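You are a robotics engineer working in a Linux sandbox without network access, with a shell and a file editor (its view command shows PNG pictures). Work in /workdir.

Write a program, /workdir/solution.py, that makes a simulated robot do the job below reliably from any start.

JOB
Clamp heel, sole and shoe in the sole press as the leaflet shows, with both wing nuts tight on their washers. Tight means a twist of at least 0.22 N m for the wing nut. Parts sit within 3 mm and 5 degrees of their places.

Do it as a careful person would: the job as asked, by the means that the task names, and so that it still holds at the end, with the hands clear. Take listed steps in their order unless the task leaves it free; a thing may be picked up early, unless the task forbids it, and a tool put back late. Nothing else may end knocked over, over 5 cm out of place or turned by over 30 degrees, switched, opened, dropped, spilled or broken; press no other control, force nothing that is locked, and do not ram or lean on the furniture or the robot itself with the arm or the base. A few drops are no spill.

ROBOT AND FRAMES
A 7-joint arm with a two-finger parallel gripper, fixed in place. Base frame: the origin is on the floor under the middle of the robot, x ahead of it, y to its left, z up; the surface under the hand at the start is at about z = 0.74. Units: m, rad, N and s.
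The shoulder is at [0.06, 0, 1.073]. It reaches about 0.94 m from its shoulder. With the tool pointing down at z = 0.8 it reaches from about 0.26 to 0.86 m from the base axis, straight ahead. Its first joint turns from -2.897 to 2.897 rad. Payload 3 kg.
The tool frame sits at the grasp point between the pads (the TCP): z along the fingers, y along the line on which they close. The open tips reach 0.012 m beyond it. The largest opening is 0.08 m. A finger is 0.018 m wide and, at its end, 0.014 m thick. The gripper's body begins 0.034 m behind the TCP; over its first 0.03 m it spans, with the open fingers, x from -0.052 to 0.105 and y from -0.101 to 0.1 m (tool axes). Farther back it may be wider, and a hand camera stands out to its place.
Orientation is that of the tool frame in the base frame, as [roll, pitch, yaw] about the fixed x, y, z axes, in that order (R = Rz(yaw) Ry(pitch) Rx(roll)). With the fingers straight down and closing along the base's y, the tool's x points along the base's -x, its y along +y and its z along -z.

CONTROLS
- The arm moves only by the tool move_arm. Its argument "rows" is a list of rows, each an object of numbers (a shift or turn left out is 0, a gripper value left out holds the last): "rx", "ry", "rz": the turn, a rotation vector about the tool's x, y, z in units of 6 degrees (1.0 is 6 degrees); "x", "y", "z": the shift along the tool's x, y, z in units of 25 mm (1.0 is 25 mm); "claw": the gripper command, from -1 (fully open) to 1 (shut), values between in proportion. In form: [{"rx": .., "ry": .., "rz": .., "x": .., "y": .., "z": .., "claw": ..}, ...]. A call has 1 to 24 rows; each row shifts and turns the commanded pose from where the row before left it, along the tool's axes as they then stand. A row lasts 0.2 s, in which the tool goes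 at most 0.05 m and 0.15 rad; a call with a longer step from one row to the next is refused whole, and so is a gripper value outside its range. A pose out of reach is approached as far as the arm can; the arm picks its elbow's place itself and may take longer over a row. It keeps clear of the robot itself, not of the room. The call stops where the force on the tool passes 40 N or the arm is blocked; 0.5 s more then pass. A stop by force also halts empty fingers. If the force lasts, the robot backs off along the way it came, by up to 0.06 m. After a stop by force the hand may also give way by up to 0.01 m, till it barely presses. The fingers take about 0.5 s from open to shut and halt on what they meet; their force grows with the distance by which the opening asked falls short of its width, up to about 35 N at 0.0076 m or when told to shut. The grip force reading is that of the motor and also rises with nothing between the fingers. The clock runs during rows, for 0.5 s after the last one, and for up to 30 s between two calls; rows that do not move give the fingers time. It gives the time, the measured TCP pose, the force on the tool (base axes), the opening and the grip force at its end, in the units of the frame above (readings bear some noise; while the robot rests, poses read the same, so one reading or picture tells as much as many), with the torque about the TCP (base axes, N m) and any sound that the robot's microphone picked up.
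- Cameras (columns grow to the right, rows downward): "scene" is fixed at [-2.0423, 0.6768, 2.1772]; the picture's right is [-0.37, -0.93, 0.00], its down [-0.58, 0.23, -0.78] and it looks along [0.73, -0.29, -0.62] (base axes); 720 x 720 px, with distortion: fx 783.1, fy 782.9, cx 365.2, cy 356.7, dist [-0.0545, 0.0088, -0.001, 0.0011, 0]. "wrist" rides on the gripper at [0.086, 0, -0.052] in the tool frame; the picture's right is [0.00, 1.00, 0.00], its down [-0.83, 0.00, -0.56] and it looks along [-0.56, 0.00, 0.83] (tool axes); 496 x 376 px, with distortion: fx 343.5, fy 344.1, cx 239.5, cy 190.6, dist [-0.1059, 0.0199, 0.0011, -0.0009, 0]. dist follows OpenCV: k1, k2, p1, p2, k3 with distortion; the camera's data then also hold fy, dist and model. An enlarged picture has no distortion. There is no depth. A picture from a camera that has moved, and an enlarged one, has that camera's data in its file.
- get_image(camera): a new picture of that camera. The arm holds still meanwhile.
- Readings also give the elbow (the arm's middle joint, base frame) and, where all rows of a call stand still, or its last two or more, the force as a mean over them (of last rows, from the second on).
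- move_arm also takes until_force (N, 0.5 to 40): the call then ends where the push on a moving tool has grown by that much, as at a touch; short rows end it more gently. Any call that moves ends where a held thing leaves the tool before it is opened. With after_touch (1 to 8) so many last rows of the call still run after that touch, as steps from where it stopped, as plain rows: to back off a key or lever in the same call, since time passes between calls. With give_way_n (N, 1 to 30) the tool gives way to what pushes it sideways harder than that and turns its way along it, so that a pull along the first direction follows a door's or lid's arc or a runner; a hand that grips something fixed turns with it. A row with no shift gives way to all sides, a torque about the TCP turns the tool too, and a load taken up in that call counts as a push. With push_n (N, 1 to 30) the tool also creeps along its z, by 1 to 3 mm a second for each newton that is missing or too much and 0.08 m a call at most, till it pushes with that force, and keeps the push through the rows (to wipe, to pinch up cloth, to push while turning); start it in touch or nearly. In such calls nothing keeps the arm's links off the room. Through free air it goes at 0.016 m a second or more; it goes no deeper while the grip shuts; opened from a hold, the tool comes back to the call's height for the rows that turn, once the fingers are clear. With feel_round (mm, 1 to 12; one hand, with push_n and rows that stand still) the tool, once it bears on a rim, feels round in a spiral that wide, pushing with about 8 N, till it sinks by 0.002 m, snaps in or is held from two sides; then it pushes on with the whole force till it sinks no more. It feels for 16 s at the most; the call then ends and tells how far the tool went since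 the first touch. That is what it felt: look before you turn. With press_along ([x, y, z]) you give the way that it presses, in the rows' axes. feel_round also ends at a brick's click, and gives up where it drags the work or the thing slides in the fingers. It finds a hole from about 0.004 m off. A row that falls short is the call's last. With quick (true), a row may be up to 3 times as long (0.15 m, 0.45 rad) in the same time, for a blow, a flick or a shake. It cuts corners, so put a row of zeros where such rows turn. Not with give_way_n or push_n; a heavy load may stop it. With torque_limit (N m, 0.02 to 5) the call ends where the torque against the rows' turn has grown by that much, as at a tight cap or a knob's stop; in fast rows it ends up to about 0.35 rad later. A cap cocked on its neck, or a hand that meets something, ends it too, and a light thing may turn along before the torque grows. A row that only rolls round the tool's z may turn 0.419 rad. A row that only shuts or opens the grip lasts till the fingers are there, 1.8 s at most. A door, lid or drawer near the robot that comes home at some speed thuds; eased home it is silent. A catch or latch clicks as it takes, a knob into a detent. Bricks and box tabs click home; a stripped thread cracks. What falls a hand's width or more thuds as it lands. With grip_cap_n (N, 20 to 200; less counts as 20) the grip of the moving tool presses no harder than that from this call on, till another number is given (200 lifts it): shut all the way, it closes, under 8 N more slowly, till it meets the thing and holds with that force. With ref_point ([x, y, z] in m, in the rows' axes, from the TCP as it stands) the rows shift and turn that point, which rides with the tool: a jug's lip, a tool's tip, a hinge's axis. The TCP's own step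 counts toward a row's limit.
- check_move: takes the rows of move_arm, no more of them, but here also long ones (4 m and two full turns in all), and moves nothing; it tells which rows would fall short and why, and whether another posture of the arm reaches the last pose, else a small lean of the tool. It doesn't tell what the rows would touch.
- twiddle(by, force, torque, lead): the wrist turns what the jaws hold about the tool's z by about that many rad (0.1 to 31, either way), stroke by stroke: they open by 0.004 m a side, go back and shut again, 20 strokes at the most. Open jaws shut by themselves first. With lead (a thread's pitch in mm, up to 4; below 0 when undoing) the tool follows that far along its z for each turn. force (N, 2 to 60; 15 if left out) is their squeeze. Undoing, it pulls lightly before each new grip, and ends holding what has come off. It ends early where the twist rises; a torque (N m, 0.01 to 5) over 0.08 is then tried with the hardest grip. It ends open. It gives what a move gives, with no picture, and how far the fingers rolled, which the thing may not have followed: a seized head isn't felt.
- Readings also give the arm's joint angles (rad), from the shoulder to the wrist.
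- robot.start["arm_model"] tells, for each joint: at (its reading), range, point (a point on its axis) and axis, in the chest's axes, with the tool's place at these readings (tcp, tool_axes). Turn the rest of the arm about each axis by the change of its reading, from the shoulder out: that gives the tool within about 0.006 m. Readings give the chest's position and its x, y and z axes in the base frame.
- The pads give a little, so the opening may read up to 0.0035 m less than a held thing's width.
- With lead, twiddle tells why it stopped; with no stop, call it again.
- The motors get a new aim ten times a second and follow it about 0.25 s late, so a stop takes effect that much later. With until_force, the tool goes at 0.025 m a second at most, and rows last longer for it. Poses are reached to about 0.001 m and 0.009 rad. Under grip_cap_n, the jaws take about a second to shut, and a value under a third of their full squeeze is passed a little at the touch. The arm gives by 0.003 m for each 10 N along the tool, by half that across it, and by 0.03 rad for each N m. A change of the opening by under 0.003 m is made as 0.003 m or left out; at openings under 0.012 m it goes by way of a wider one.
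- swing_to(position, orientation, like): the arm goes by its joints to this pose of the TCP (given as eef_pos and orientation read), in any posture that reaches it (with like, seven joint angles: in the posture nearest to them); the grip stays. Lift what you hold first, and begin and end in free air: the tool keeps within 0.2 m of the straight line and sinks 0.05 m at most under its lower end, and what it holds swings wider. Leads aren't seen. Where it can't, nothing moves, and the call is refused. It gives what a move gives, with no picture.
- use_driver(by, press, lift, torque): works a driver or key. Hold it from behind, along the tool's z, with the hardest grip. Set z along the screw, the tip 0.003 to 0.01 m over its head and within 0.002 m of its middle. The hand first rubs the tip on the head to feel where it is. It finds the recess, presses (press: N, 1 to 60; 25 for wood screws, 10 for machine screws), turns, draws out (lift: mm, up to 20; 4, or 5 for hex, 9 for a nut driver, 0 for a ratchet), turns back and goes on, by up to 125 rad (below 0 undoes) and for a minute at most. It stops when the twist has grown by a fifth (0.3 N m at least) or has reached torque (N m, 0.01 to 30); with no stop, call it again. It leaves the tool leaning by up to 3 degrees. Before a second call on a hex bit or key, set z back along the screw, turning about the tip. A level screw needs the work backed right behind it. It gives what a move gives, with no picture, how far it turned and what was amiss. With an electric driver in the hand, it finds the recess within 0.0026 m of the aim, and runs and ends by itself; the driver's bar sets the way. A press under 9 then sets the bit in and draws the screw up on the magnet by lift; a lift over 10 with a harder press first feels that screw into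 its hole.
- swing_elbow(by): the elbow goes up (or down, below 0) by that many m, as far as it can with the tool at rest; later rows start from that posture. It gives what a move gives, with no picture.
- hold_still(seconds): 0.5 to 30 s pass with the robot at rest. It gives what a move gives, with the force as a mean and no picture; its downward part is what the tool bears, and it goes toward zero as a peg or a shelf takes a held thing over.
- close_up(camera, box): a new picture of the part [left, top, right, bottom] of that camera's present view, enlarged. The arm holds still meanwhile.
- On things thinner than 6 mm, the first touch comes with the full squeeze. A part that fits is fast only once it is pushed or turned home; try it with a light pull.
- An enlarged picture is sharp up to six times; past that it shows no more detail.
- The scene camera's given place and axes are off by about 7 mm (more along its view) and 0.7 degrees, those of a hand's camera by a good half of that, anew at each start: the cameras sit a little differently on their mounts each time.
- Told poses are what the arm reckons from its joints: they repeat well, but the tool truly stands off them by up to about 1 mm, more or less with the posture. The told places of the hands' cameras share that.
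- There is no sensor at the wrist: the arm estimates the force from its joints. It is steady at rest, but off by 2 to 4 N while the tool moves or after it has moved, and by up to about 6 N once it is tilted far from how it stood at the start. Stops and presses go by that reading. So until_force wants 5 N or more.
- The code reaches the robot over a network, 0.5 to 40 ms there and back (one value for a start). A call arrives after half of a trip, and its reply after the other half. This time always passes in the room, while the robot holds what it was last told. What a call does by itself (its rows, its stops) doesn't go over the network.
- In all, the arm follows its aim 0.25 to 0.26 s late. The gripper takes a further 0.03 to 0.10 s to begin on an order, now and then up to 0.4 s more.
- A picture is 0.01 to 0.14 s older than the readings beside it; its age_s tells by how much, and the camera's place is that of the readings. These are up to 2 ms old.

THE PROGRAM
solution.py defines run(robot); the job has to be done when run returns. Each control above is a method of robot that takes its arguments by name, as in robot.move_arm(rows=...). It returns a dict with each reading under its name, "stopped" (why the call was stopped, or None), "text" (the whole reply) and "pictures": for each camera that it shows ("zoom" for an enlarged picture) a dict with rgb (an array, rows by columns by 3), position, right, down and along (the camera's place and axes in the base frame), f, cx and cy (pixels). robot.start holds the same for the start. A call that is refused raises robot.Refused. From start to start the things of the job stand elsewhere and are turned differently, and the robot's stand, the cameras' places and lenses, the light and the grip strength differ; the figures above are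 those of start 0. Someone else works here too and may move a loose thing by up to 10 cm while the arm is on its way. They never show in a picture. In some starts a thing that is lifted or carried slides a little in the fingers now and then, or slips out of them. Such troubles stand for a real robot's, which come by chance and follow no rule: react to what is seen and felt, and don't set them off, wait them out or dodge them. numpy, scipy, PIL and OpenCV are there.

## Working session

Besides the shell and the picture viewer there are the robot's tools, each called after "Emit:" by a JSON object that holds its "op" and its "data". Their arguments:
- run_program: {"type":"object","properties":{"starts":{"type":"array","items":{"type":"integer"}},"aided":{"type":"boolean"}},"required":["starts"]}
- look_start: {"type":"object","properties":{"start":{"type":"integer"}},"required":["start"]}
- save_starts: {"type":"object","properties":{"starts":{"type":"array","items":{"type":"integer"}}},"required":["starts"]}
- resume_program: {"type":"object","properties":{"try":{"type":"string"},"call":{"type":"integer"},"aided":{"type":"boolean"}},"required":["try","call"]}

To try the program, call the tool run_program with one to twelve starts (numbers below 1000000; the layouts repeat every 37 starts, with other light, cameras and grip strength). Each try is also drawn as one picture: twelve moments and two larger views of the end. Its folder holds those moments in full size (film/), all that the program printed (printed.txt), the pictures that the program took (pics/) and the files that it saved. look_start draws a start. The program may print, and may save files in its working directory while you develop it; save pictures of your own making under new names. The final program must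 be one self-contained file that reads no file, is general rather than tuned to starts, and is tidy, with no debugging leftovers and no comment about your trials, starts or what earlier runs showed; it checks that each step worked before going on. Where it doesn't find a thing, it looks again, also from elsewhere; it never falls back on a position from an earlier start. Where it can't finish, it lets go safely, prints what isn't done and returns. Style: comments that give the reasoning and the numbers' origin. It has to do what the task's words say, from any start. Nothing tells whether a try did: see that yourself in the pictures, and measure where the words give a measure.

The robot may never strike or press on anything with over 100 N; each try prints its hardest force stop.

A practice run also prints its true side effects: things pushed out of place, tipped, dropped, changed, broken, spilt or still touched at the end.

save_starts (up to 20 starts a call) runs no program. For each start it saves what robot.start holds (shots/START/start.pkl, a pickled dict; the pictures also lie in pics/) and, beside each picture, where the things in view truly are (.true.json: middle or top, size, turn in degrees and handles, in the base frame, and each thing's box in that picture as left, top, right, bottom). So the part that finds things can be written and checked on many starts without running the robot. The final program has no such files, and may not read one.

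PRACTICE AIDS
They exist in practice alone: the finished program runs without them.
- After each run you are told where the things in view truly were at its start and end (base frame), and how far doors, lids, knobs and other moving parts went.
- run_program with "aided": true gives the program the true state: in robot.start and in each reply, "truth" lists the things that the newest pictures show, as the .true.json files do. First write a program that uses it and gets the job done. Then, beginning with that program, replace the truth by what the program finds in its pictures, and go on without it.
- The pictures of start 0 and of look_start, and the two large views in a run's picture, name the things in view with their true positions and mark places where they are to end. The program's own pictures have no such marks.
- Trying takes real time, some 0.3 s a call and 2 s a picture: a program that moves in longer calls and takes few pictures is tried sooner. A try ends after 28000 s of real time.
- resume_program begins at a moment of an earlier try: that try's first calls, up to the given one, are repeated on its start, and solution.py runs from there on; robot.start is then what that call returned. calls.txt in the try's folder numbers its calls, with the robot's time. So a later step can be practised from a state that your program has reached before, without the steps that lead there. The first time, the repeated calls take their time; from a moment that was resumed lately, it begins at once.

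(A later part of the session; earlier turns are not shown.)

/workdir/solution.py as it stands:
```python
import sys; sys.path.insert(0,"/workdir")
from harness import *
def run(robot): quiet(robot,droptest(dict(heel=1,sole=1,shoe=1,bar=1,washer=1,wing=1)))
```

```bash
cd /workdir && cat src/c_sight.py
```

```text
from b_models import *
# ---------------------------------------------------------------- seeing

# With the board scaled to BOARD_COLOUR, each material keeps to one curve from shade to light:
# red minus green and green minus blue at these levels of green, then the range of green.
BOARD_COLOUR = np.array([146.0, 131, 105])
LEVELS = (0, 20, 50, 100, 170)
COLOURS = {
    "wood": ((0, 7, 12, 14.5, 15), (0, 9, 16, 24, 28), (0, 300)),
    "tan": ((0, 17, 26, 30, 27), (0, 14, 26, 38, 50), (15, 300)),
    "brass": ((3, 14, 20, 25, 25), (0, 17, 37, 65, 85), (8, 300)),
    "yellow": ((0, 3, 7, 11, 13), (0, 17, 40, 70, 85), (70, 300)),
    "brown": ((4, 15, 15, 14, 14), (0, 7, 6, 5, 5), (5, 70)),
    "red": ((25, 50, 74, 90, 90), (0, 9, 15, 20, 20), (0, 130)),
    "green": ((0, -5, -9, -11, -10), (0, 1, 2, 2, 2), (15, 170)),
    "grey": ((0, 1, 1, 1, 0), (0, 0, 0, 0, -2), (0, 300)),
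}
NAMES = list(COLOURS)


def colour_gain(pictures):
    """The factors that bring the light wood in the pictures to BOARD_COLOUR."""
    pixels = np.vstack([rgb[::4, ::4].reshape(-1, 3) for rgb in pictures]) + 1.0
    red, blue = pixels[:, 0] / pixels[:, 1], pixels[:, 2] / pixels[:, 1]
    wood = pixels[(red > 1.02) & (red < 1.3) & (blue > 0.66) & (blue < 0.92)]
    if len(wood) < 100:
        return np.ones(3)
    return BOARD_COLOUR / np.median(wood[wood[:, 1] >= np.percentile(wood[:, 1], 30)], axis=0)


def pick_up(image, places):
    """The image's values at places (..., 2) between the pixels."""
    flat = places.reshape(-1, 1, 2).astype(np.float32)
    values = [cv2.remap(image, flat[i:i + 30000], None, cv2.INTER_LINEAR, borderMode=cv2.BORDER_REPLICATE)
              for i in range(0, len(flat), 30000)]
    return np.concatenate(values or [[]]).reshape(places.shape[:-1] + image.shape[2:])


class View:
    """An undistorted picture of the hand camera, with the poses of camera and tool in the press frame."""

    def __init__(self, picture, tool, mount, opening, gain):
        self.rgb, self.f = picture["rgb"], picture["f"]
        self.centre = np.array([picture["cx"], picture["cy"]]) - 0.5
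        self.size = np.array(self.rgb.shape[1::-1])
        self.tool, self.camera, self.opening = tool, tool @ mount, opening
        self.balance(gain)

    def balance(self, gain):
        """Works out for each pixel how likely each material is."""
        self.image = cv2.GaussianBlur((self.rgb * gain).astype(np.float32), (0, 0), 0.8)
        smooth = cv2.GaussianBlur(self.image, (0, 0), 0.7)
        smooth[(self.rgb.min(2) > 200) & (np.ptp(self.rgb, axis=2) < 22)] = 250 * gain[0]   # glaring white has no cast left
        red, green, blue = cv2.split(smooth)
        odds = []
        for warm, yellow, (darkest, lightest) in COLOURS.values():
            warm, yellow = np.interp(green, LEVELS, warm), np.interp(green, LEVELS, yellow)
            expected = np.minimum(green + warm, 255 * gain[0])   # red is the first to be overexposed
            misfit = ((red - expected) / (2.5 + 0.1 * abs(warm))) ** 2 \
                + ((green - blue - yellow) / (3 + 0.12 * abs(yellow))) ** 2 \
                + ((green - np.clip(green, darkest, lightest)) / 6) ** 2
            odds.append((1 + misfit / 6) ** -6 / (1 + 0.02 * abs(warm) + 0.02 * abs(yellow)))
        self.share = dict(zip(NAMES, (odds / (sum(odds) + 1e-4)).astype(np.float32)))

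    def project(self, points):
        """Pixel places and depths of points in the press frame."""
        seen = carry(inv(self.camera), points)
        return seen[..., :2] / np.maximum(seen[..., 2:], 1) * self.f + self.centre, seen[..., 2]

    def rays(self, places):
        ahead = np.concatenate([(places - self.centre) / self.f, np.ones_like(places[..., :1])], -1)
        return ahead @ self.camera[:3, :3].T

    def paint(self, things, grow=0.0):
        """Depth and colour number of the things at every second pixel."""
        pixels = np.dstack(np.meshgrid(*(np.arange(0.0, n, 2) for n in self.size)))
        depth, colour = np.full(pixels.shape[:2], 1e6, np.float32), np.full(pixels.shape[:2], -1)
        for thing in things:
            eye = carry(inv(thing.pose), self.camera[:3, 3])
            for solid in thing.shape.solids:
                places, far = self.project(carry(thing.pose, solid.corners))
                margin = 2 + 2 * grow * self.f / max(far.min(), 1) + 1e6 * (far.min() < 1)
                (u0, v0), (u1, v1) = np.clip([places.min(0) - margin, places.max(0) + margin], 0, 2000).astype(int) // 2
                patch = np.s_[v0:v1, u0:u1]
                if depth[patch].size:
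                    rays = self.rays(pixels[patch].reshape(-1, 2)) @ thing.pose[:3, :3]
                    met = solid.hit(eye, rays, grow).reshape(depth[patch].shape)
                    colour[patch][met < depth[patch]] = NAMES.index(solid.looks) if solid.looks else -1
                    depth[patch] = np.minimum(depth[patch], met)
        return depth, colour

    def expect(self, things, slack=1.5):
        """Notes where the fingers and known things hide the view, and whose colour they account for."""
        depth, colour = self.paint(things, 0.5)
        hand = self.paint([Thing(fingers(round(self.opening)), self.tool)], slack)[0]
        colour[hand < depth] = NAMES.index("grey")
        self.depth = cv2.erode(np.minimum(depth, hand), np.ones((3, 3)))
        self.taken = {name: cv2.dilate(np.float32(colour == k), np.ones((3, 3))) for k, name in enumerate(NAMES)}

    def shows(self, points):
        """Pixel places and depths of points, and whether each is in the picture and not hidden."""
        places, depth = self.project(points)
        inside = (places > 3).all(-1) & (places < self.size - 4).all(-1) & (depth > 20)
        u, v = np.moveaxis(np.clip(places, 0, self.size - 2).round().astype(int) // 2, -1, 0)
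        return places, depth, inside & (depth < self.depth[v, u] + 3 + 4 * depth / self.f)

    def match(self, shape, pose, reach, by_colour):
        """Seeks the shape's edges up to reach mm to either side of where the pose puts them.

        Gives the edge points, the directions of search, the distances found and their weights. By
        colour only the outline is sought, which is sure from afar; else every edge, which is exact."""
        index, colour = shape.edges_from(carry(inv(pose), self.camera[:3, 3]))
        points = carry(pose, shape.points[index])
        places, depth, keep = self.shows(points)
        keep &= (colour != "") | (not by_colour)
        if not keep.any():
            return np.zeros((0, 3)), np.zeros((0, 3)), np.zeros(0), np.zeros(0)
        index, colour, points, places, depth = index[keep], colour[keep], points[keep], places[keep], depth[keep]
        out = unit(np.cross(points - self.camera[:3, 3], shape.along[index] @ pose[:3, :3].T))
        out[(out * (shape.normals[index].sum(1) @ pose[:3, :3].T)).sum(1) < 0] *= -1
        across = (out @ self.camera[:3, :3])[:, :2]
        scale, across = norm(across, axis=1) * depth / self.f, unit(across)
        span = max(2.0, reach / np.median(scale))
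        pace = max(0.5, span / 16)
        half = 5 if by_colour else 1
        steps = np.arange(-np.ceil(span / pace) - half - 1, np.ceil(span / pace) + half + 2) * pace
        lines = places[:, None] + across[:, None] * steps[:, None]
        if by_colour:
            values = np.zeros(lines.shape[:2])
            for name in set(colour):
                own = lines[colour == name]
                values[colour == name] = pick_up(self.share[name], own) * (pick_up(self.taken[name], own) < 0.5)
            sums = np.cumsum(values, 1) - values / 2
            change = (2 * sums[:, half:-half] - sums[:, :-2 * half] - sums[:, 2 * half:]) / half / 0.6
        else:
            aside = across[:, None, ::-1] * [1.5, -1.5]
            values = sum(pick_up(self.image, lines + k * aside) for k in (-1, 0, 1)) / 3
            change = norm(values[:, 2:] - values[:, :-2], axis=2) / 8
        steps = steps[half + 1:-half - 1]
        before, here, after = change[:, :-2], change[:, 1:-1], change[:, 2:]
        peaks = here * ((here > before) & (here >= after))
        best = np.arange(len(points)), (peaks * np.exp(-0.8 * (steps / span) ** 2)).argmax(1)
        fine = (before - after)[best] / np.minimum((before - 2 * here + after)[best], -1e-6) / 2
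        found = (steps[best[1]] + np.clip(fine, -1, 1) * pace) * scale
        return points, out, found, np.clip(1.4 * peaks[best] - 0.4, 0, 1)


def motion(axes, lever):
    """Turns small shifts and turns (degrees) on given axes into those of a point lever away from them."""
    return np.block([[axes, np.radians(np.cross(axes.T, lever).T)], [np.zeros((3, 3)), axes]])


FREE = (30, 30, 30, 20, 20, 20)      # how far a fit may go: mm along x, y, z, then degrees about them
STANDING = (30, 30, 3, 0, 0, 20)
SLIDING = (30, 30, 0, 0, 0, 20)


def fit(shape, pose, views, spread, reach, mount_spread=(0,) * 6, about=None):
    """Fits a pose that is up to reach mm off to the views. The spread counts on the axes of about, if
    given. With mount_spread it also corrects the camera's place on the hand, in all views alike."""
    rounds = [(r, True) for r in np.geomspace(reach, 2.5, int(2 + reach ** 0.5)) if reach > 2] \
        + [(1.6, False), (1.2, False), (0.8, False), (0.8, False)]
    spread, gone = np.r_[spread, mount_spread], np.zeros(12)
    jitter = np.diag([0.25] * 3 + [0.04] * 3) ** 2   # what each view's own pose is off by
    for reach, by_colour in rounds:
        middle = carry(pose, shape.middle)
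        axes = shift(*middle) if about is None else about
        own = motion(axes[:3, :3], middle - axes[:3, 3])
        matches = [view.match(shape, pose, reach, by_colour) for view in views]
        step = np.zeros(12)
        for _ in range(4):
            stiffness, pull = np.eye(12), -gone
            for view, (points, out, found, weight) in zip(views, matches):
                link = np.c_[own, -motion(view.camera[:3, :3], middle - view.camera[:3, 3])] * spread
                slope = np.c_[out, np.radians(np.cross(points - middle, out))]
                miss = found - slope @ link @ step
                weight = weight / (1 + (miss / (0.1 + reach / 3)) ** 2) / (0.5 + reach / 3) ** 2
                H, g = slope.T * weight @ slope, slope.T @ (weight * found)
                soften = link.T @ inv(np.eye(6) + H @ jitter)
                stiffness, pull = stiffness + soften @ H @ link, pull + soften @ g
            step = np.linalg.solve(stiffness, pull)
        gone = gone + step
        pose = axes @ nudge((step * spread)[:6]) @ inv(axes) @ pose
        for view in views:
            view.camera = view.camera @ nudge((step * spread)[6:])
    return pose


def agreement(shape, pose, views):
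    """From 0 to 1: how well colours fill the shape and end at its outline, and edges lie on its edges."""
    filled = area = met = sought = 0.0
    for view in views:
        depth, colour = view.paint([Thing(shape, pose)])
        scale = np.median(depth[depth < 1e6]) / view.f if depth.min() < 1e6 else 1
        band = 2 * int(min(shape.size / 5, 15) / scale / 2) + 1
        around = (cv2.dilate(np.uint8(colour >= 0), np.ones((band, band))) > 0) & (depth == 1e6)
        for name in shape.colours:
            share, own = view.share[name][::2, ::2], (colour == NAMES.index(name)) & (depth < view.depth + 3)
            filled += share[own].sum() * scale ** 2
            area += (own.sum() + share[around & (view.taken[name] == 0)].sum()) * scale ** 2
        found, weight = view.match(shape, pose, 2, False)[2:]
        met += (np.sqrt(weight) * (abs(found) < 0.45 + 0.6 * scale)).sum()
        sought += len(found)
    return np.sqrt(filled / (area + 1) * met / (sought + 5))


def preference(shape, pose, other, views):
    """The area (mm²) whose colour speaks for one pose rather than the other, less that which speaks against."""
    area = 0.0
    for view in views:
        for T, sign in ((pose, 1), (other, -1)):
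            depth, colour = view.paint([Thing(shape, T)])
            for name in shape.colours:
                own = (colour == NAMES.index(name)) & (depth < view.depth + 3) & (view.taken[name] == 0)
                area += sign * ((2 * view.share[name][::2, ::2][own] - 1) * (2 * depth[own] / view.f) ** 2).sum()
    return area


def footprint(shape, rest):
    """Points just under the top of a resting shape, by colour, and points beside it; from its middle."""
    place = rest @ shift(*-shape.middle)
    corners = carry(place, shape.corners)
    border = min(shape.size / 8, 10)
    low, high = corners.min(0) - 2 * border, corners.max(0) + 2 * border
    cell = np.sqrt(np.prod((high - low)[:2]) / 900)
    grid = np.mgrid[low[0]:high[0]:cell, low[1]:high[1]:cell, 0:1].reshape(3, -1).T
    eye = np.array([0, 0, 1e5])
    hits = np.array([s.hit(carry(inv(place), eye), (grid - eye) @ rest[:3, :3]) for s in shape.solids])
    inside = hits.min(0) < np.inf
    tops = eye + (grid - eye)[inside] * hits.min(0)[inside, None] - [0, 0, 1.5]
    colour = np.array([s.colour or "" for s in shape.solids])[hits.argmin(0)[inside]]
    main = tops[colour == shape.colours[0]]
    away = norm(grid[:, None, :2] - main[:, :2], axis=2)
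    beside = np.c_[grid[:, :2], main[away.argmin(1), 2]][abs(away.min(1) - 1.3 * border) < cell]
    groups = [(name, tops[colour == name], weight) for name, weight in zip(shape.colours, (1, 0.3))]
    return [(name, points[::1 + len(points) // 40], weight)
            for name, points, weight in groups + [(shape.colours[0], beside, -0.8)] if len(points)]


def presence(views, name, points):
    """How surely a colour is at points in space: its least share in the views that show them."""
    least = np.full(points.shape[:-1], 2.0)
    for view in views:
        places, _, shown = view.shows(points)
        share = view.share[name].copy()
        share[cv2.resize(view.taken[name], share.shape[::-1]) > 0] *= 0.4
        least[shown] = np.minimum(least[shown], pick_up(share, places[shown]))
    return np.where(least > 1, 0.3, least)


def guesses(shape, rests, views, low, high, ground, count=6):
    """Likely poses within a box: many are thrown over the shape's colour, and the best are varied."""
    chance, name, seeds = np.random.default_rng(0), shape.colours[0], []
    for view in views:
        mask = (view.share[name][::2, ::2] > 0.5) & (view.taken[name] == 0)
        if mask.any():
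            # A patch counts no more than the shape could cover, so that large ones don't take all throws.
            eye, patch = view.camera[:3, 3], cv2.connectedComponents(np.uint8(mask))[1][mask]
            odds = 1 / np.maximum(np.bincount(patch)[patch], 0.1 * (shape.size * view.f / eye[2]) ** 2)
            rays = view.rays(chance.choice(np.argwhere(mask)[:, ::-1] * 2.0, 8000, p=odds / odds.sum()))
            seeds.append(eye + rays * ((chance.uniform(low[2], high[2], 8000) - eye[2]) / rays[:, 2])[:, None])
    seeds = np.vstack(seeds + [np.zeros((0, 3))])
    seeds = seeds[((seeds > low) & (seeds < high)).all(1)]
    seeds = seeds[presence(views, name, seeds) > 0.35]
    if ground:
        seeds = seeds[distance_to(ground, seeds) < 0.6 * shape.size]
    found = []
    for rest in rests * (len(seeds) > 0):
        groups = footprint(shape, rest)
        turns = Rotation.from_euler("z", chance.uniform(0, 360, (3000, 1)), degrees=True)
        places = chance.choice(seeds, 3000) - turns.apply(chance.choice(groups[0][1], 3000))
        loose = np.ones(6)
        if not ground:
            places[:, 2], loose[2:5] = shape.middle[2], 0
        for width in (1, 0.7, 0.5, 0.3, 0.2, 0):
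            axes = turns.as_matrix().swapaxes(1, 2)
            score = sum(weight * presence(views, colour, places[:, None] + points @ axes).mean(1)
                        for colour, points, weight in groups)
            ends = places[:, None] + np.array([[0.5, 0, 0], [-0.5, 0, 0]]) * shape.size @ axes
            best, left = [], score.copy()
            for _ in range(count + 6):   # the best ones that differ from each other
                best.append(left.argmax())
                left[norm(ends - ends[best[-1]], axis=2).max(1) < shape.size / 4] = -9
            if width:
                again = np.repeat(best, 60)
                vary = chance.normal(size=(len(again), 6)) * width * loose
                vary[::60] = 0
                places = places[again] + vary[:, :3] * (2 + shape.size / 25)
                turns = Rotation.from_rotvec(vary[:, 3:] * [3, 3, 10], degrees=True) * turns[again]
        for i in best:
            pose = shift(*places[i]) @ turn(*turns[i].as_rotvec(degrees=True)) @ rest @ shift(*-shape.middle)
            found.append((score[i], pose))
    found.sort(key=lambda entry: -entry[0])
    return [pose for score, pose in found[:count] if score > 0.3]


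def best_of(shape, poses, views):
    """The pose that agrees best, as (agreement, pose)."""
    return max(((agreement(shape, pose, views), pose) for pose in poses), key=lambda entry: entry[0],
               default=(0.0, None))


def seek_near(thing, views):
    """Seeks a large, upright thing up to some 130 mm from where it is thought to be, as (agreement, pose)."""
    pose = thing.pose
    for reach, steps in ((70, [(x, y) for x in (-70, 0, 70) for y in (-50, 50)]), (16, [(x, 0) for x in range(-140, 141, 20)])):
        poses = [fit(thing.shape, pose @ shift(*step), views, SLIDING, reach) for step in steps]
        score, pose = best_of(thing.shape, poses, views)
    return score, pose


def recognise(shape, rests, views, low, high, known=(), hints=()):
    """Finds a shape within a box, as (agreement, pose). It lies on or against the known things; with
    none, it stands upright at height zero. Hints are poses to try besides the guesses."""
    reach, spread, ground = min(12, shape.size / 7), FREE if known else STANDING, placed(known)
    poses = []
    for guess, far in [(pose, reach) for pose in guesses(shape, rests, views, low, high, ground)] \
            + [(pose, far) for pose in hints for far in (2, reach)]:
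        found = Thing(shape, fit(shape, guess, views, spread, far))
        for _ in range(3):   # one view alone tells heights badly: what floats goes down its line of sight
            gap = clearance(placed([found]), ground) if known else 0
            eyes = [view.camera[:3, 3] for view in views if view.shows(found.middle)[2]]
            rests_there = -12 < gap < 6   # the shapes have no holes, so a stud seems to be inside them
            poses += [found.pose] * bool(rests_there)
            if rests_there or not eyes:
                break
            sunk = shift(*gap * unit(found.middle - np.mean(eyes, 0))) @ found.pose
            found.pose = fit(shape, sunk, views, np.multiply(spread, (1, 1, 0, 1, 1, 1)), 2)
    pose = best_of(shape, poses, views)[1]
    if pose is None:
        return 0.0, None
    score, pose = best_of(shape, [pose, fit(shape, pose, views, spread, 2)], views)
    for twin in shape.twins:   # in a close contest only the places where the two differ count
        rival = best_of(shape, [fit(shape, pose @ twin, views, spread, reach)], views)
        lead = score - rival[0]
        if (lead if abs(lead) > 0.06 else preference(shape, pose, pose @ twin, views)) < 0:
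            score, pose = rival
    return score, pose
```

```bash
cd /workdir && cat src/d_arm.py; cat harness.py wrap.py build.py ed.py lg.sh rp.py
```

```text
from a_geom import *
# ---------------------------------------------------------------- the arm

DOWN = np.diag([-1.0, 1, -1, 1])
# The hand camera's nominal place and axes in the tool frame, from the robot's description.
CAMERA = shift(86, 0, -52) @ turn(y=-34.2) @ turn(z=90)


def tool_at(x, y, z, heading):
    """Fingers straight down; heading is the way in which the camera then looks."""
    return shift(x, y, z) @ turn(z=heading) @ DOWN


def heading_of(T):
    return yaw_of(T @ DOWN)


def lean_of(T):
    return rotvec(T @ DOWN @ turn(z=-heading_of(T)))


class Arm:
    """Moves the tool to poses given in a work frame (at first the base, later the press)."""

    def __init__(self, robot):
        self.robot = robot
        self.frame = np.eye(4)
        model = robot.start["arm_model"]
        chest = np.eye(4)
        chest[:3, :3] = np.transpose(robot.start["chest axes"])
        chest[:3, 3] = np.multiply(robot.start["chest position"], 1000)
        self.rest = np.array(model["at"])
        self.range = np.array(model["range"])
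        self.pivots = carry(chest, np.multiply(model["point"], 1000))
        self.axes = unit(np.array(model["axis"]) @ chest[:3, :3].T)
        self.take(robot.start)
        self.rest_tool = self.told.copy()
        self.aim = self.told.copy()

    def take(self, reply):
        self.reply = reply
        self.told = shift(*np.multiply(reply["eef_pos"], 1000))
        self.told[:3, :3] = Rotation.from_euler("xyz", reply["orientation"]).as_matrix()
        self.torque = reply["moment"][2]
        self.opening = reply["opening"] * 1000

    @property
    def pose(self):
        """Where the tool is by its readings."""
        return inv(self.frame) @ self.told

    @property
    def target(self):
        """Where the tool was last sent; rows count from there."""
        return inv(self.frame) @ self.aim

    @property
    def shoulder(self):
        return carry(inv(self.frame), self.pivots[1])

    def bearing(self, place):
        """The direction from the shoulder to a place."""
        d = np.asarray(place)[:2] - self.shoulder[:2]
        return np.degrees(np.arctan2(d[1], d[0]))

    def twist(self, T):
        """The heading as counted from the bearing. The last joint allows -119 to 209 degrees."""
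        return wrap(heading_of(T) - self.bearing(T[:3, 3]) - 45) + 45

    def chain(self, angles):
        """The tool's pose, and each joint's pivot and axis, in the base frame."""
        T, pivots, axes = np.eye(4), [], []
        for pivot, axis, angle in zip(self.pivots, self.axes, angles - self.rest):
            pivots.append(carry(T, pivot))
            axes.append(T[:3, :3] @ axis)
            joint = turn(*np.degrees(axis * angle))
            joint[:3, 3] = pivot - joint[:3, :3] @ pivot
            T = T @ joint
        return T @ self.rest_tool, np.array(pivots), np.array(axes)

    def forearm(self, angles):
        _, pivots, axes = self.chain(angles)
        T = shift(*pivots[5])
        T[:3, :3] = np.c_[-axes[4], np.cross(axes[4], axes[5]), axes[5]]
        return inv(self.frame) @ T

    def posture(self, T):
        """Joint angles for a pose, with no joint near its end, or None. The elbow is up, but close to
        the base it has to go out to one side."""
        if not -108 < self.twist(T) < 198:
            return None
        goal = self.frame @ T
        wrist = carry(goal, [0, 0, -207]) - self.pivots[0]
        swing, roll = np.arctan2(wrist[1], wrist[0]), -np.radians(self.twist(T))
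        angles = self.solve(goal, [swing, 0.3, 0, 1.9, 0, 0.9, roll], 0.5)
        if angles is None and norm(wrist) < 330:
            angles = self.solve(goal, [swing + 0.9, -0.7, -1.1, 2.9, -1, 0.8, roll + 0.6], 1.2)
        return angles

    def solve(self, goal, angles, elbow_out):
        low, high = self.range[:, 0] + 0.1, self.range[:, 1] - 0.1
        low[1:5] = -1.35, -elbow_out, 0.7, -1.6   # the arm is fully stretched at 0.47 rad, and clumsy near that
        high[2:5] = elbow_out, 3.02, 1.6
        angles = np.array(angles)
        for _ in range(30):
            now, pivots, axes = self.chain(angles)
            error = np.r_[(goal - now)[:3, 3] / 300, np.radians(rotvec(goal @ inv(now)))]
            if norm(error) < 0.002:
                return angles
            J = np.c_[np.cross(axes, now[:3, 3] - pivots) / 300, axes].T
            free = np.array([1, 1, 0.3, 1, 1, 1, 1])
            for _ in range(2):
                step = (J * free).T @ np.linalg.solve(J * free @ J.T + 1e-3 * np.eye(6), error)
                free = free * ~((angles <= low) & (step < 0) | (angles >= high) & (step > 0))
            angles = np.clip(angles + step * min(1, 0.5 / max(norm(step), 1e-9)), low, high)
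        return None

    def reaches(self, *poses):
        return all(self.posture(T) is not None for T in poses)

    def between(self, A, B, pace, spin=8.0):
        """Poses from A to B, a row apart, turning the way round that the wrist allows."""
        sweep = self.twist(B) - self.twist(A) + wrap(self.bearing(B[:3, 3]) - self.bearing(A[:3, 3]))
        heading, lean, way = heading_of(A), lean_of(A), (B - A)[:3, 3]
        tip = lean_of(B) - lean
        count = max(1, int(np.ceil(norm(way) / pace)), int(np.ceil((abs(sweep) + norm(tip)) / spin)))
        return [shift(*(A[:3, 3] + t * way)) @ turn(*(lean + t * tip)) @ turn(z=heading + t * sweep) @ DOWN
                for t in np.arange(1, count + 1) / count]

    def follow(self, path, **options):
        """Runs a list of poses as rows. False if the robot stopped or fell short before the end."""
        for first in range(0, len(path), 24):
            rows, before = [], self.target
            for T in path[first:first + 24]:
                step = inv(before) @ T
                values = np.r_[step[:3, 3] / 25, rotvec(step) / 6].round(6).tolist()
                rows.append(dict(zip(("x", "y", "z", "rx", "ry", "rz"), values)))
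                before = T
            self.take(self.robot.move_arm(rows=rows, **options))
            self.aim = self.frame @ before
            off, askew = gap_between(self.aim, self.told)
            if self.reply["stopped"] or off > 12 or askew > 8:
                self.aim = self.told.copy()
                return False
        return True

    def move(self, *poses, pace=45.0, settle=0, **options):
        """Goes through the poses on straight lines, pace mm to a row."""
        for _ in range(2):
            path = [self.target]
            for T in poses:
                path += self.between(path[-1], T, pace)
            done = self.follow(path[1:] + path[-1:] * settle, **options)
            # Rows are relative, so the idea of the aim is drawn toward the readings to keep it from drifting.
            error = inv(self.aim) @ self.told
            near = norm(error[:3, 3]) < 4 and norm(rotvec(error)) < 1.5
            self.aim = self.aim @ nudge(np.r_[error[:3, 3], rotvec(error)] * (0.25 if near else 1))
            if near:
                break
            poses = poses[-1:]
        return done and near

    def trim(self, T):
        """Takes out what a move has left between the readings and the pose T."""
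        for _ in range(3):
            off, askew = gap_between(self.pose, T)
            if off > 0.25 or askew > 0.1:
                self.aim = self.told.copy()
                self.follow(self.between(self.pose, T, 10) + [T])
        self.aim = self.told.copy()

    def jaws(self, *widths):
        self.take(self.robot.move_arm(rows=[{"claw": float(np.clip(1 - w / 40, -1, 1))} for w in widths]))
        if self.reply["stopped"] and len(widths) > 1:
            self.jaws(widths[-1])

    def feel(self, width):
        """Presses down lightly and feels round for a hole."""
        down = -self.told[2, :3]
        self.take(self.robot.move_arm(rows=[{}] * 4, push_n=8, feel_round=width, press_along=down.tolist()))
        self.aim = self.told.copy()

    def roll(self, angle, pace, **options):
        """Turns the tool about its own axis (clockwise from above), pace degrees to a row."""
        count = int(np.ceil(abs(angle) / pace))
        return self.follow([self.target @ turn(z=a) for a in np.linspace(0, angle, count + 1)[1:]], **options)

    def raise_elbow(self):
        """The elbow wanders off to one side while the wrist rolls, and that uses up the wrist's range."""
        here = self.target
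        high = shift(z=max(0, 260 - here[2, 3])) @ here   # a swing may sink by 50 mm
        angles = self.posture(high)
        if angles is not None and abs(angles[2]) < 0.5 and abs(angles - self.reply["joint angles"])[::2].max() > 0.7:
            self.move(high)
            orientation = Rotation.from_matrix(self.aim[:3, :3]).as_euler("xyz")
            self.take(self.robot.swing_to(position=(self.aim[:3, 3] / 1000).tolist(),
                                          orientation=orientation.tolist(), like=angles.tolist()))
            self.move(here, settle=2)
import sys; sys.path.insert(0,"/workdir/src")
import pickle,time,traceback,os
import f_job
from f_job import *
np.set_printoptions(precision=1,suppress=True,linewidth=200)
TN={'heel':'heel block','sole':'leather sole','shoe':'small patent shoe','bar':'press bar','washer':'press washer','wing':'wing nut'}
def six(T): return None if T is None else '(%.1f %.1f %.1f y%.1f t%.1f)'%(*T[:3,3],np.degrees(np.arctan2(T[1,0],T[0,0])),tilt_of(T))
class Spy:
    def __init__(s,r,n=0): s.r=r;s.start=r.start;s.Refused=r.Refused;s.n=n;s.truth=[];s.time=0
    def __getattr__(s,k):
        def f(**a):
            s.n+=1
            try: d=getattr(s.r,k)(**a)
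            except s.r.Refused as e: print('   REFUSED',k,str(e)[:150]);raise
            if k=='close_up': s.truth=d.get('truth',[])
            else:
                s.time=d.get('time',s.time)
                if d.get('stopped') and 'as was asked' not in d['stopped']: print('   #%d STOP'%s.n,d['stopped'][:110])
                if norm(d.get('contact_force',0))>15: print('   #%d FORCE'%s.n,d['contact_force'])
            return d
        return f
class Dev(Job):
    def __init__(s,robot,n=0): super().__init__(Spy(robot,n));s.L=[];s.tag='';s.states={}
    def travel(s,*a,**k):
        try: super().travel(*a,**k)
        except Mishap: s.say('  travel failed',six(inv(a[0])@s.arm.pose),s.state(),s.arm.reply['joint angles']);raise
    def say(s,*a): print('#%d %.0fs v%d'%(s.robot.n,s.robot.time,len(s.L)),*a)
    def state(s): A=s.arm;return '%s h%.1f F%s M%.2f o%.1f q3 %.1f'%(A.pose[:3,3],heading_of(A.pose),np.array(A.reply['contact_force']),A.torque,A.opening,A.reply['joint angles'][2])
    def err(s,part,pose=None):
        pose=part.pose if pose is None else pose
        T=[(carry(inv(s.arm.frame),np.multiply(t['centre'],1000)),wrap(t['yaw']-yaw_of(s.arm.frame)),t['tilt']) for t in s.robot.truth if t['name']==TN[part.name.split()[0]]]
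        if not T: return ''
        if pose is None: return 'truly %s'%[(p.round().tolist(),round(y),t) for p,y,t in T]
        c=carry(pose,part.shape.middle);p,y,t=min(T,key=lambda q:norm(q[0]-c));return 'truth-%s y%.0f t%d'%(p-c,y,t)
    def snap(s,*a):
        v=super().snap(*a);s.L.append(dict(tag=s.tag,n=s.robot.n,pic=dict(rgb=v.rgb,f=v.f,cx=v.centre[0]+.5,cy=v.centre[1]+.5),told=s.arm.told,opening=v.opening,truth=s.robot.truth,W=s.arm.frame,poses=[t.pose for t in s.fixtures+s.parts],load=s.load and s.load.pose));return v
    def keep(s): s.states[s.robot.n]=dict(W=s.arm.frame,aim=s.arm.aim,mount=s.mount,gain=s.gain,fix=[t.pose for t in s.fixtures],parts=[(p.pose,p.fitted) for p in s.parts])
    def restore(s,run,n):
        D=pickle.load(open('/workdir/runs/%s/rec.pkl'%run,'rb'));d=D['states'][n];s.arm.frame=d['W'];s.arm.aim=d['aim'];s.mount=d['mount'];s.gain=d['gain']
        for t,T in zip(s.fixtures,d['fix']): t.pose=T
        for p,(T,f) in zip(s.parts,d['parts']): p.pose=T;p.fitted=f
    def calibrate(s,p): s.tag='cal';r=super().calibrate(p);s.say('cal',r,six(s.arm.frame),(inv(CAMERA)@s.mount)[:3,3]);return r
    def find_leaflet(s): s.tag='leaflet';super().find_leaflet();s.say('leaflet',six(s.fixtures[-1].pose),[(carry(inv(s.arm.frame),np.multiply(t['centre'],1000)),round(wrap(t['yaw']-yaw_of(s.arm.frame)))) for t in s.robot.truth if 'leaf' in t['name']])
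    def survey(s,*a): s.tag='survey';super().survey(*a);s.say('survey',[None if p.pose is None else p.middle[:2].round().astype(int).tolist() for p in s.parts])
    def inspect(s,p,*a): s.tag='inspect '+p.name;r=super().inspect(p,*a);s.say('inspect',p.name,r,'%.2f'%LAST[0],six(p.pose),s.err(p));return r
    def follow_fixtures(s,v): W=s.arm.frame;L=s.leaflet.pose;super().follow_fixtures(v);s.say('  fixtures',six(inv(W)@s.arm.frame),six(inv(L)@s.leaflet.pose))
    def check_fitted(s,v):
        n=sum(p.fitted for p in s.parts);top=s.parts[min(n,4)-1];T=top.pose;super().check_fitted(v)
        if n: s.say('  fitted',n,sum(p.fitted for p in s.parts),'%.2f'%agreement(top.shape,T,v))
    def refit_press(s,*a,**k): W=s.arm.frame;super().refit_press(*a,**k);s.say('  refit',six(inv(W)@s.arm.frame))
    def locate(s,p): s.keep();s.say('LOCATE',p.name);return super().locate(p)
    def pick(s,p,g):
        s.tag='pick '+p.name;T=p.pose@g.pose;s.say('pick w%.0f c%.0f tw%.0f ln%.0f'%(g.width,g.cost,s.arm.twist(T),norm(lean_of(T))),'tips'*int(g.by_touch));B=p.pose;super().pick(p,g);s.say('  picked',(p.pose-B)[:3,3],s.state())
    def see_load(s,p,v): B=s.load.pose;super().see_load(p,v);s.say('  load %.2f'%getattr(s,'sure_of_load',0),carry(s.load.pose,p.shape.middle)-carry(B,p.shape.middle),rotvec(s.load.pose@inv(B)),s.err(p,v[-1].tool@s.load.pose))
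    def put(s,p,g,T,fitting):
        s.tag='put '+p.name;s.say('put',six(T),'ln%.0f'%norm(lean_of(T@g.pose)))
        try: super().put(p,g,T,fitting)
        finally: s.say('  down',s.load and six(s.arm.pose@s.load.pose),s.state())
    def start_thread(s,n): super().start_thread(n);s.say('  started',six(s.arm.pose@s.load.pose),s.state())
    def reach_nut(s,n): s.tag='reach';B=n.pose;super().reach_nut(n);s.say('  reach',six(n.pose),'dyaw %.0f'%(wrap(2*(yaw_of(n.pose)-yaw_of(B)))/2),s.err(n))
    def leave_nut(s): s.say('  leave',s.state());super().leave_nut()
    def screw(s,n,*a,**k): s.keep();r=super().screw(n,*a,**k);s.say('screw',n.name[-4:],np.array(a),r);return r
    def gap_under(s,n,w): s.tag='gap';z=n.pose[2,3];r=super().gap_under(n,w);s.say('gap %.2f z %.2f expected %.2f'%(r,n.pose[2,3],z),s.err(n));return r
    def tighten(s,n):
        s.keep();M=[];o=s.arm.roll
        def roll(*a,**k): r=o(*a,**k);M.append(s.arm.torque);return r
        s.arm.roll=roll
        try: r=super().tighten(n)
        finally: del s.arm.roll
        s.say('tighten',n.name[-4:],r,len(M),M[-5:]);return r
    def clamp(s): s.keep();s.say('CLAMP');super().clamp()
    def save(s): pickle.dump(dict(L=s.L,states=s.states,start=dict(s.robot.start),mount=s.mount,gain=s.gain),open('rec.pkl','wb'))
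DROP={}
def dropping(J,odds,seed):
    """lets the first carry of each part go at a random moment"""
    rng=np.random.default_rng(seed);done=set();follow=J.arm.follow;put=J.put
    def put2(p,*a,**k):
        if p.name not in done and rng.random()<odds.get(p.name.split()[0],0): done.add(p.name);DROP['row']=int(rng.integers(2,22))
        return put(p,*a,**k)
    def follow2(path,**o):
        if 'row' not in DROP: return follow(path,**o)
        k=min(DROP.pop('row'),len(path)-3);w=J.arm.opening;real=J.arm.robot
        class R:
            def move_arm(s,rows,**o): rows[k]['claw']=float(np.clip(1-(max(w,10)+12)/40,-1,1));return real.move_arm(rows=rows,**o)
        J.arm.robot=R();follow(path[:k+2],**o);J.arm.robot=real;J.say('DROP',J.tag,J.arm.pose[:3,3]);J.arm.jaws(80);J.arm.reply['stopped']='forced drop';return False
    J.put=put2;J.arm.follow=follow2
def droptest(odds):
    def body(J): dropping(J,odds,int(J.robot.start['pictures']['wrist']['rgb'].sum()));J.clamp=lambda:None;Dev.work(J)
    return body
LAST=[0];_r=f_job.recognise
def rec(*a,**k): r=_r(*a,**k);LAST[0]=r[0];return r
f_job.recognise=rec
def go(robot,body=None,resume=None):
    if resume:
        D=pickle.load(open('/workdir/runs/%s/rec.pkl'%resume[0],'rb'));now=robot.start;spy=Spy(robot);spy.start=D['start'];robot=type('R',(),dict(start=D['start'],Refused=robot.Refused,__getattr__=lambda s,k,r=robot:getattr(r,k)))()
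    J=Dev(robot,resume[1] if resume else 0)
    if resume: J.arm.take(now if 'eef_pos' in now else J.robot.hold_still(seconds=0.5));J.restore(*resume)
    try: (body or Dev.work)(J);J.say('DONE')
    except (Stuck,Mishap) as e: J.say('NOT DONE',e)
    except Exception: print(traceback.format_exc()[-900:])
    finally: J.save()
    J.withdraw()
def quiet(robot,*a,**k):
    import contextlib
    with open('log.txt','w',buffering=1) as f,contextlib.redirect_stdout(f): go(robot,*a,**k)
    L=open('log.txt').read().splitlines();print('\n'.join([l[:90] for l in L if l.startswith('Trying') and 'forced' not in l][:3]+L[-1:]))
import sys; sys.path.insert(0,"/workdir")
from harness import *
def run(robot): quiet(robot)
import re,glob
head='''"""Clamps heel, sole and shoe in the sole press and tightens both wing nuts.

The hand camera finds each thing by fitting its shape to pictures from several sides. A planner picks
a grasp and a way that clear all known things. Each part is lowered by feel and looked at again before
the next one is taken. Lengths are in mm and angles in degrees, unless a comment says otherwise."""

'''
parts=[re.sub(r'^from [a-f]_\w+ import \*\n','',open(f).read(),flags=re.M).strip('\n') for f in sorted(glob.glob('/workdir/src/[a-f]_*.py'))]
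open('/workdir/solution.py','w').write(head+'\n\n\n'.join(parts)+'\n')
def sub(f,a,b,n=1):
    f='/workdir/src/'+{'a':'a_geom','b':'b_models','c':'c_sight','d':'d_arm','e':'e_plan','f':'f_job','h':'../harness'}[f]+'.py'
    s=open(f).read();assert s.count(a)>=1,(f,a);assert n==0 or s.count(a)==1,('many',a);open(f,'w').write(s.replace(a,b))
#!/bin/bash
# lg.sh run pattern before after
grep -v "refit\|LOCATE" runs/$1/log.txt | grep -B${3:-3} -A${4:-2} -m${5:-9} -E "$2" | cut -c1-${6:-190}
"""offline replay helpers"""
import sys,pickle,time
sys.path.insert(0,'/workdir');sys.path.insert(0,'/workdir/src')
from harness import *
from dv import classes,draw
from mont import mont
def load(run): return pickle.load(open('/workdir/runs/%s/rec.pkl'%run,'rb'))
class R0:
    class Refused(Exception): pass
def job(D,v):
    """the job as it stood when view v was taken"""
    r=R0();r.start=D['start'];J=Job(r);l=D['L'][v]
    J.arm.frame=l['W'];J.arm.told=l['told'].copy();J.arm.aim=l['told'].copy();J.arm.opening=l['opening'];J.mount=D['mount'];J.gain=D['gain']
    n=len(l['poses'])-8
    for t,T in zip(J.fixtures,l['poses'][:n]): t.pose=T
    for p,T in zip(J.parts,l['poses'][n:]): p.pose=T
    return J
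def view(D,v,W=None): l=D['L'][v];return View(l['pic'],inv(l['W'] if W is None else W)@l['told'],D['mount'],l['opening'],D['gain'])
def raw(D,v): return np.ascontiguousarray(D['L'][v]['pic']['rgb'][::-1,::-1,::-1])
def true(D,v,name,W=None):
    l=D['L'][v];W=l['W'] if W is None else W
    return [(carry(inv(W),np.multiply(t['centre'],1000)),wrap(t['yaw']-yaw_of(W)),t['tilt']) for t in l['truth'] if name in t['name']]
def why(J,p,gi=0,pitches=(0,)):
    P=J.planner(but=p);A=J.arm;g=p.grips[gi]
    for side in (0,180):
      for pitch in pitches:
        for nm,pose in (('here',p.pose),('goal',p.goal)):
          T=pose@g.frame@turn(z=side)@turn(y=pitch)@DOWN@shift(z=-g.ahead);hv=T@shift(z=-55)
          if T[2,2]>-0.6: continue
          print(nm,side,pitch,'tw%d'%A.twist(T),[int(A.reaches(X)) for X in (T,hv,shift(z=90)@hv)],'f%.1f hand%.1f self%.1f out%s strain%.1f'%(P.finger_room(T,g.width+10,g.width),clearance(placed([Thing(HAND,T)]),P.obstacles),clearance(placed([Thing(HAND,T)]),placed([Thing(p.shape,pose)])),[round(P.room(X,g.width+10)) for X in (T@shift(z=-18),hv,shift(z=90)@hv)],P.strain(T,g.width+10)))
```

```bash
cd /workdir && cp solution.py drop_wrap.py && python build.py && python -c "import solution" && wc solution.py && ls runs | tail -20
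```

```text
 1719 11799 91032 solution.py
018_start7
019_start0
019_start10
019_start12
019_start13
019_start14
019_start26
019_start3
019_start4
019_start5
019_start7
020_start14
021_start15
021_start16
021_start18
021_start19
021_start21
021_start6
021_start8
021_start9
```

Emit:
{"op": "run_program", "data": {"starts": [20,23]}}

```text
start 20: the program ran to its end; ended at 1029 s after 530 calls; force stops 0; side effects: none; picture: runs/022_start20/film.png
truly, at the start (base frame, m): heel block middle [0.785, 0.199, 0.762], turned 11.0 degrees; leather sole middle [0.266, 0.557, 0.76], turned 45.0 degrees; small patent shoe middle [0.348, 0.475, 0.784], turned 45.0 degrees; press bar middle [0.456, 0.217, 0.765], turned -10.0 degrees; press washer middle [0.776, 0.062, 0.758], turned -45.0 degrees; wing nut middle [0.826, -0.01, 0.753], turned -82.0 degrees
truly, at the end (base frame, m): heel block middle [0.506, 0.403, 0.771], turned -45.0 degrees; leather sole middle [0.568, 0.341, 0.782], turned -45.0 degrees; small patent shoe middle [0.567, 0.342, 0.82], turned -45.0 degrees; press bar middle [0.567, 0.342, 0.848], turned -45.0 degrees; press washer middle [0.672, 0.235, 0.883], turned -89.0 degrees; wing nut middle [0.461, 0.447, 0.902], turned -9.0 degrees; wing nut middle [0.897, 0.186, 0.747], turned 141.0 degrees
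Trying again: the wing nut at the toe can't be taken as it lies.
Trying again: the wing nut at the toe can't be taken as it lies.
Trying again: the wing nut at the toe can't be taken as it lies.
Trying again: the wing nut at the toe can't be taken as it lies.
Trying again: the wing nut at the toe can't be taken as it lies.
Trying again: the wing nut at the toe can't be taken as it lies.
Trying again: the wing nut at the toe can't be taken as it lies.
Trying again: the wing nut at the toe can't be taken as it lies.
Trying again: the wing nut at the toe can't be taken as it lies.
Trying again: the wing nut at the toe can't be taken as it lies.
Trying again: the wing nut at the toe can't be taken as it lies.
Trying again: the wing nut at the toe can't be taken as it lies.
Giving up: the wing nut at the toe could not be fitted.
Not done: fitting the wing nut at the toe, tightening

start 23: the program ran to its end; ended at 1426 s after 814 calls; force stops 0; side effects: none; picture: runs/022_start23/film.png
truly, at the start (base frame, m): heel block middle [0.76, 0.325, 0.757], turned 99.0 degrees; leather sole middle [0.231, 0.663, 0.76], turned 45.0 degrees; small patent shoe middle [0.358, 0.609, 0.784], turned 45.0 degrees; press bar middle [0.412, 0.327, 0.789], turned -45.0 degrees; press washer middle [0.783, 0.21, 0.758], turned -45.0 degrees; press washer middle [0.74, 0.168, 0.758], turned -45.0 degrees; wing nut middle [0.554, 0.125, 0.76], turned 62.0 degrees; wing nut middle [0.742, 0.1, 0.76], turned 78.0 degrees
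truly, at the end (base frame, m): heel block middle [0.471, 0.509, 0.771], turned -45.0 degrees; leather sole middle [0.532, 0.447, 0.782], turned -45.0 degrees; small patent shoe middle [0.531, 0.447, 0.82], turned -46.0 degrees; press bar middle [0.532, 0.446, 0.848], turned -45.0 degrees; press washer middle [0.637, 0.341, 0.883], turned -91.0 degrees; wing nut middle [0.638, 0.341, 0.896], turned -96.0 degrees; wing nut middle [0.426, 0.553, 0.895], turned 26.0 degrees; sole press middle [0.532, 0.447, 0.821], turned -45.0 degrees; sole press leaflet middle [0.765, 0.555, 0.873], turned -48.0 degrees; press board middle [0.49, 0.405, 0.772], turned -45.0 degrees
Trying again: a move was stopped in row 6: the held thing left the tool.
Trying again: the sole did not come up.
Trying again: the sole did not come up.
Trying again: the sole did not come up.
Trying again: the sole did not come up.
```

View /workdir/runs/022_start20/film.png

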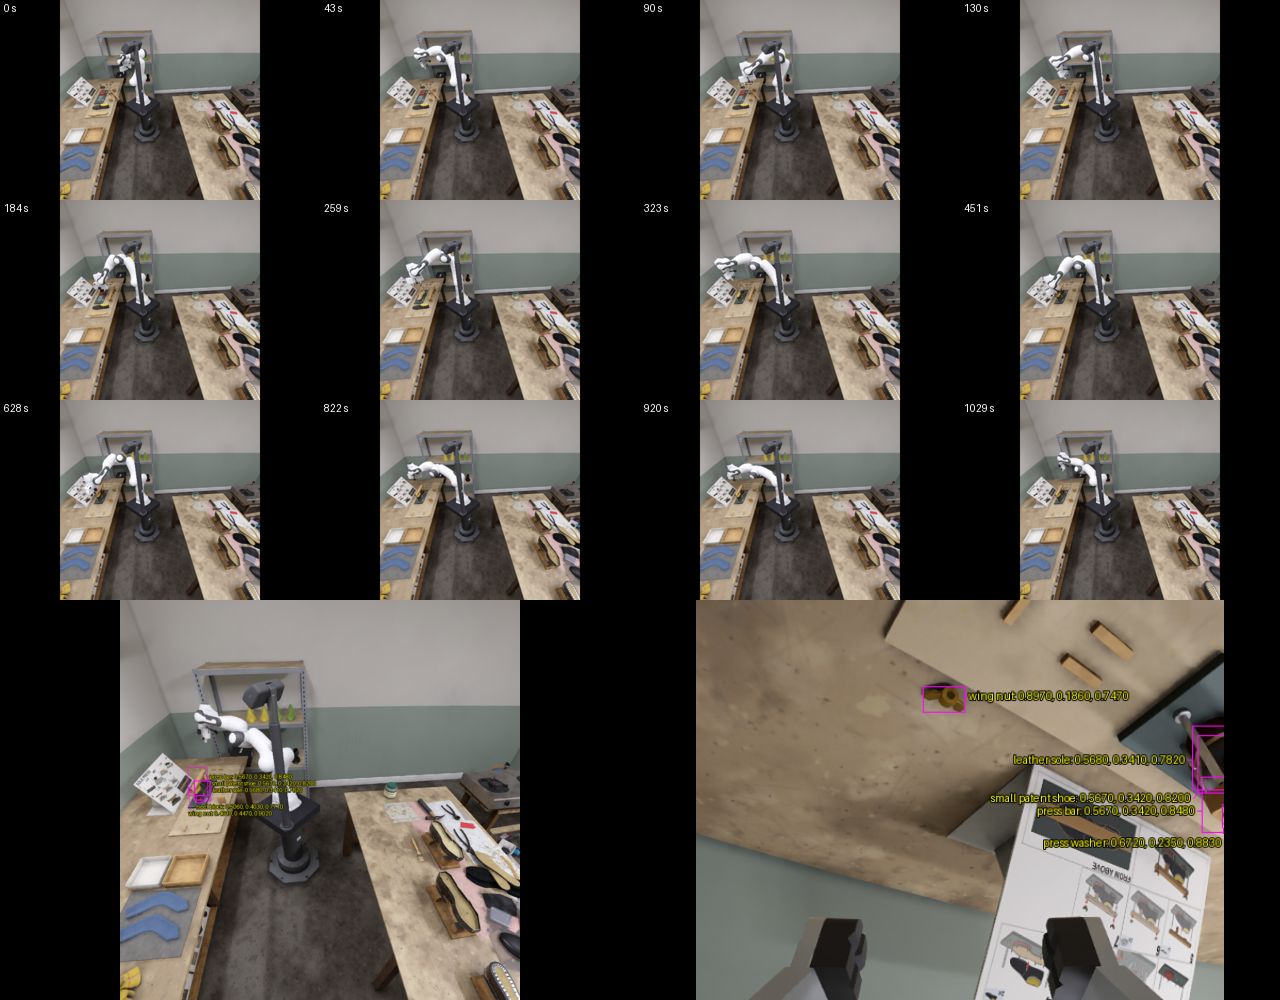

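```bash
cd /workdir && ls runs/022_start20 runs/022_start20/pics | head -30; ls runs/022_start20/pics | wc -l; python tab.py 2>/dev/null | head -45
```

```text
runs/022_start20:
calls.txt
film
film.png
pics
printed.txt
solution.py

runs/022_start20/pics:
000_scene.json
000_scene.png
000_wrist.json
000_wrist.png
004_zoom.json
004_zoom.png
007_zoom.json
007_zoom.png
009_zoom.json
009_zoom.png
012_zoom.json
012_zoom.png
014_zoom.json
014_zoom.png
017_zoom.json
017_zoom.png
019_zoom.json
019_zoom.png
023_zoom.json
023_zoom.png
026_zoom.json
346
 0 y-45 R(-10,-482) H(250,122,z61,y-93,t8) B(14,-100,z65,y0,t90) N(240,-25,z60,y-6) N(389,59,z60,y118)
 1 y-90 R(-11,-482) H:home B(-25,-140,z85,y-170,t2) N(184,-171,z55,y94,t42) N(332,-48,z60,y-15)
 2 y-45 R(-60,-532) H:home B:home N(252,-33,z60,y-177) N(285,143,z60,y46)
 3 y-45 R(141,-682) H:home B:home N(261,-174,z51,y6) N(437,46,z48,y103,t90)
 4 y-45 R(-110,-532) H(255,124,z61,y-13,t8) B(22,-132,z65,y55,t90) N(432,61,z53,y129,t9) N(335,-148,z60,y104)
 5 y-45 R(-10,-631) H(251,143,z57,y38) B(-19,-130,z65,y-5,t90) N(260,-18,z60,y179) N(329,-153,z60,y-160)
 6 y-45 R(-10,-582) H(224,127,z61,y-109,t7) B:home N(113,-159,z60,y30) N(361,135,z60,y90)
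 7 y-45 R(-10,-682) H(247,72,z65,y157) B(149,-93,z88,y2,t4) N(-12,-181,z48,y11,t90) N(344,153,z60,y171)
 8 y-45 R(-10,-582) H(262,133,z57,y125) B(28,-93,z69,y-159,t12) N(251,-156,z60,y-126) N(417,-101,z60,y164)
 9 y-45 R(-110,-532) H(243,146,z57,y-142) B:home N(291,-173,z54,y80,t38) N(347,-125,z60,y-162)
10 y-90 R(-11,-582) H(226,91,z63,y-4,t11) B(-27,-119,z65,y152,t90) N(226,-173,z53,y53,t11) N(412,-31,z60,y-150)
11 y-45 R(40,-482) H(261,106,z63,y-63,t10) B(15,-88,z65,y-176,t90) N(436,-71,z53,y-14,t9) N(296,25,z60,y-10)
12 y-45 R(-10,-532) H:home B(6,-69,z69,y0,t12) N(249,-159,z60,y-112) N(302,187,z47,y176,t118)
13 y-45 R(40,-632) H(248,136,z57,y-114) B(-31,-76,z65,y-17,t90) N(223,-93,z60,y118) N(377,188,z47,y-1,t118)
14 y-45 R(-160,-632) H:home B(-23,-98,z65,y-38,t90) N(226,-128,z60,y135) N(275,130,z60,y-156)
15 y-45 R(-10,-582) H(256,139,z57,y91) B:home N(94,-171,z51,y168) N(389,-105,z60,y85)
16 y-90 R(39,-632) H(245,68,z65,y-9) B:home N(378,-171,z51,y31) N(384,-61,z60,y-6)
17 y-45 R(-60,-583) H(231,87,z64,y148,t10) S(-230,-62,z84,y-86) B:home N(233,-30,z60,y-88) N(412,-136,z60,y-40)
18 y-45 R(-160,-582) H(257,120,z61,y92,t8) S(-264,23,z84,y92) B:home N(151,-172,z51,y-144) N(411,-103,z60,y48)
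19 y-90 R(-111,-532) H(233,107,z62,y103,t10) B:home N(234,-0,z60,y-64) N(285,-100,z60,y-179)
20 y-45 R(-160,-582) H(255,114,z62,y56,t7) B(9,-106,z65,y35,t90) N(431,-5,z53,y-37,t17)
21 y-45 R(-110,-532) H(259,110,z62,y-162,t10) B:home N(328,-173,z51,y176) N(335,-124,z60,y-156)
22 y-45 R(-59,-582) H(247,148,z57,y175) B(31,-70,z70,y-5,t12) N(434,30,z51,y71) N(277,-32,z60,y-124)
23 y-45 R(-60,-632) H(248,135,z57,y144) S(-238,52,z84,y90) B:home N(243,-152,z60,y107) N(394,-37,z60,y123)
24 y-45 R(-60,-632) H(228,81,z64,y-151,t10) B(7,-64,z65,y-173,t90) N(237,-95,z60,y-162) N(379,-81,z60,y-30)
25 y-45 R(40,-582) H(252,100,z64,y30,t10) S(-238,1,z84,y-85) B:home N(261,-23,z60,y12) N(323,-49,z60,y113)
26 y-45 R(-10,-482) H(244,130,z57,y86) B(135,-122,z65,y-179,t90) N(262,4,z60,y8) N(398,-74,z60,y47)
27 y-45 R(-10,-482) H:home B(18,-83,z65,y174,t90) N(246,-135,z60,y-133) N(325,134,z60,y127)
28 y-45 R(-110,-632) H:home B:home N(253,-54,z60,y-59) N(379,-91,z60,y-118)
29 y-45 R(-60,-632) H:home S(-267,6,z84,y-86) B(-17,-114,z65,y26,t90) N(265,-45,z60,y30) N(357,154,z60,y72)
30 y-45 R(-10,-532) H(250,102,z63,y-25,t12) B(114,-88,z65,y169,t90) N(452,-110,z47,y86,t118) N(354,111,z60,y-164)
31 y-45 R(40,-582) H:home B:home N(431,-25,z53,y-139,t16) N(316,-95,z60,y14)
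32 y-45 R(-60,-682) H:home B(-32,-56,z69,y0,t12) N(243,-45,z60,y95) N(401,-58,z60,y115)
33 y-45 R(-60,-532) H(267,146,z57,y163) B(-3,-99,z65,y0,t90) N(224,-47,z60,y145) N(392,-19,z60,y-96)
34 y-45 R(-60,-632) H(232,139,z57,y-136) B:home N(239,-159,z60,y90) N(275,35,z60,y11)
35 y-45 R(-60,-632) H(228,76,z63,y-53,t12) S(-241,-66,z84,y-84) B:home N(229,-148,z60,y-91) N(371,-67,z60,y102)
36 y-45 R(-10,-532) H(245,148,z57,y-74) B:home N(245,-151,z60,y-172) N(269,-93,z60,y73)
```

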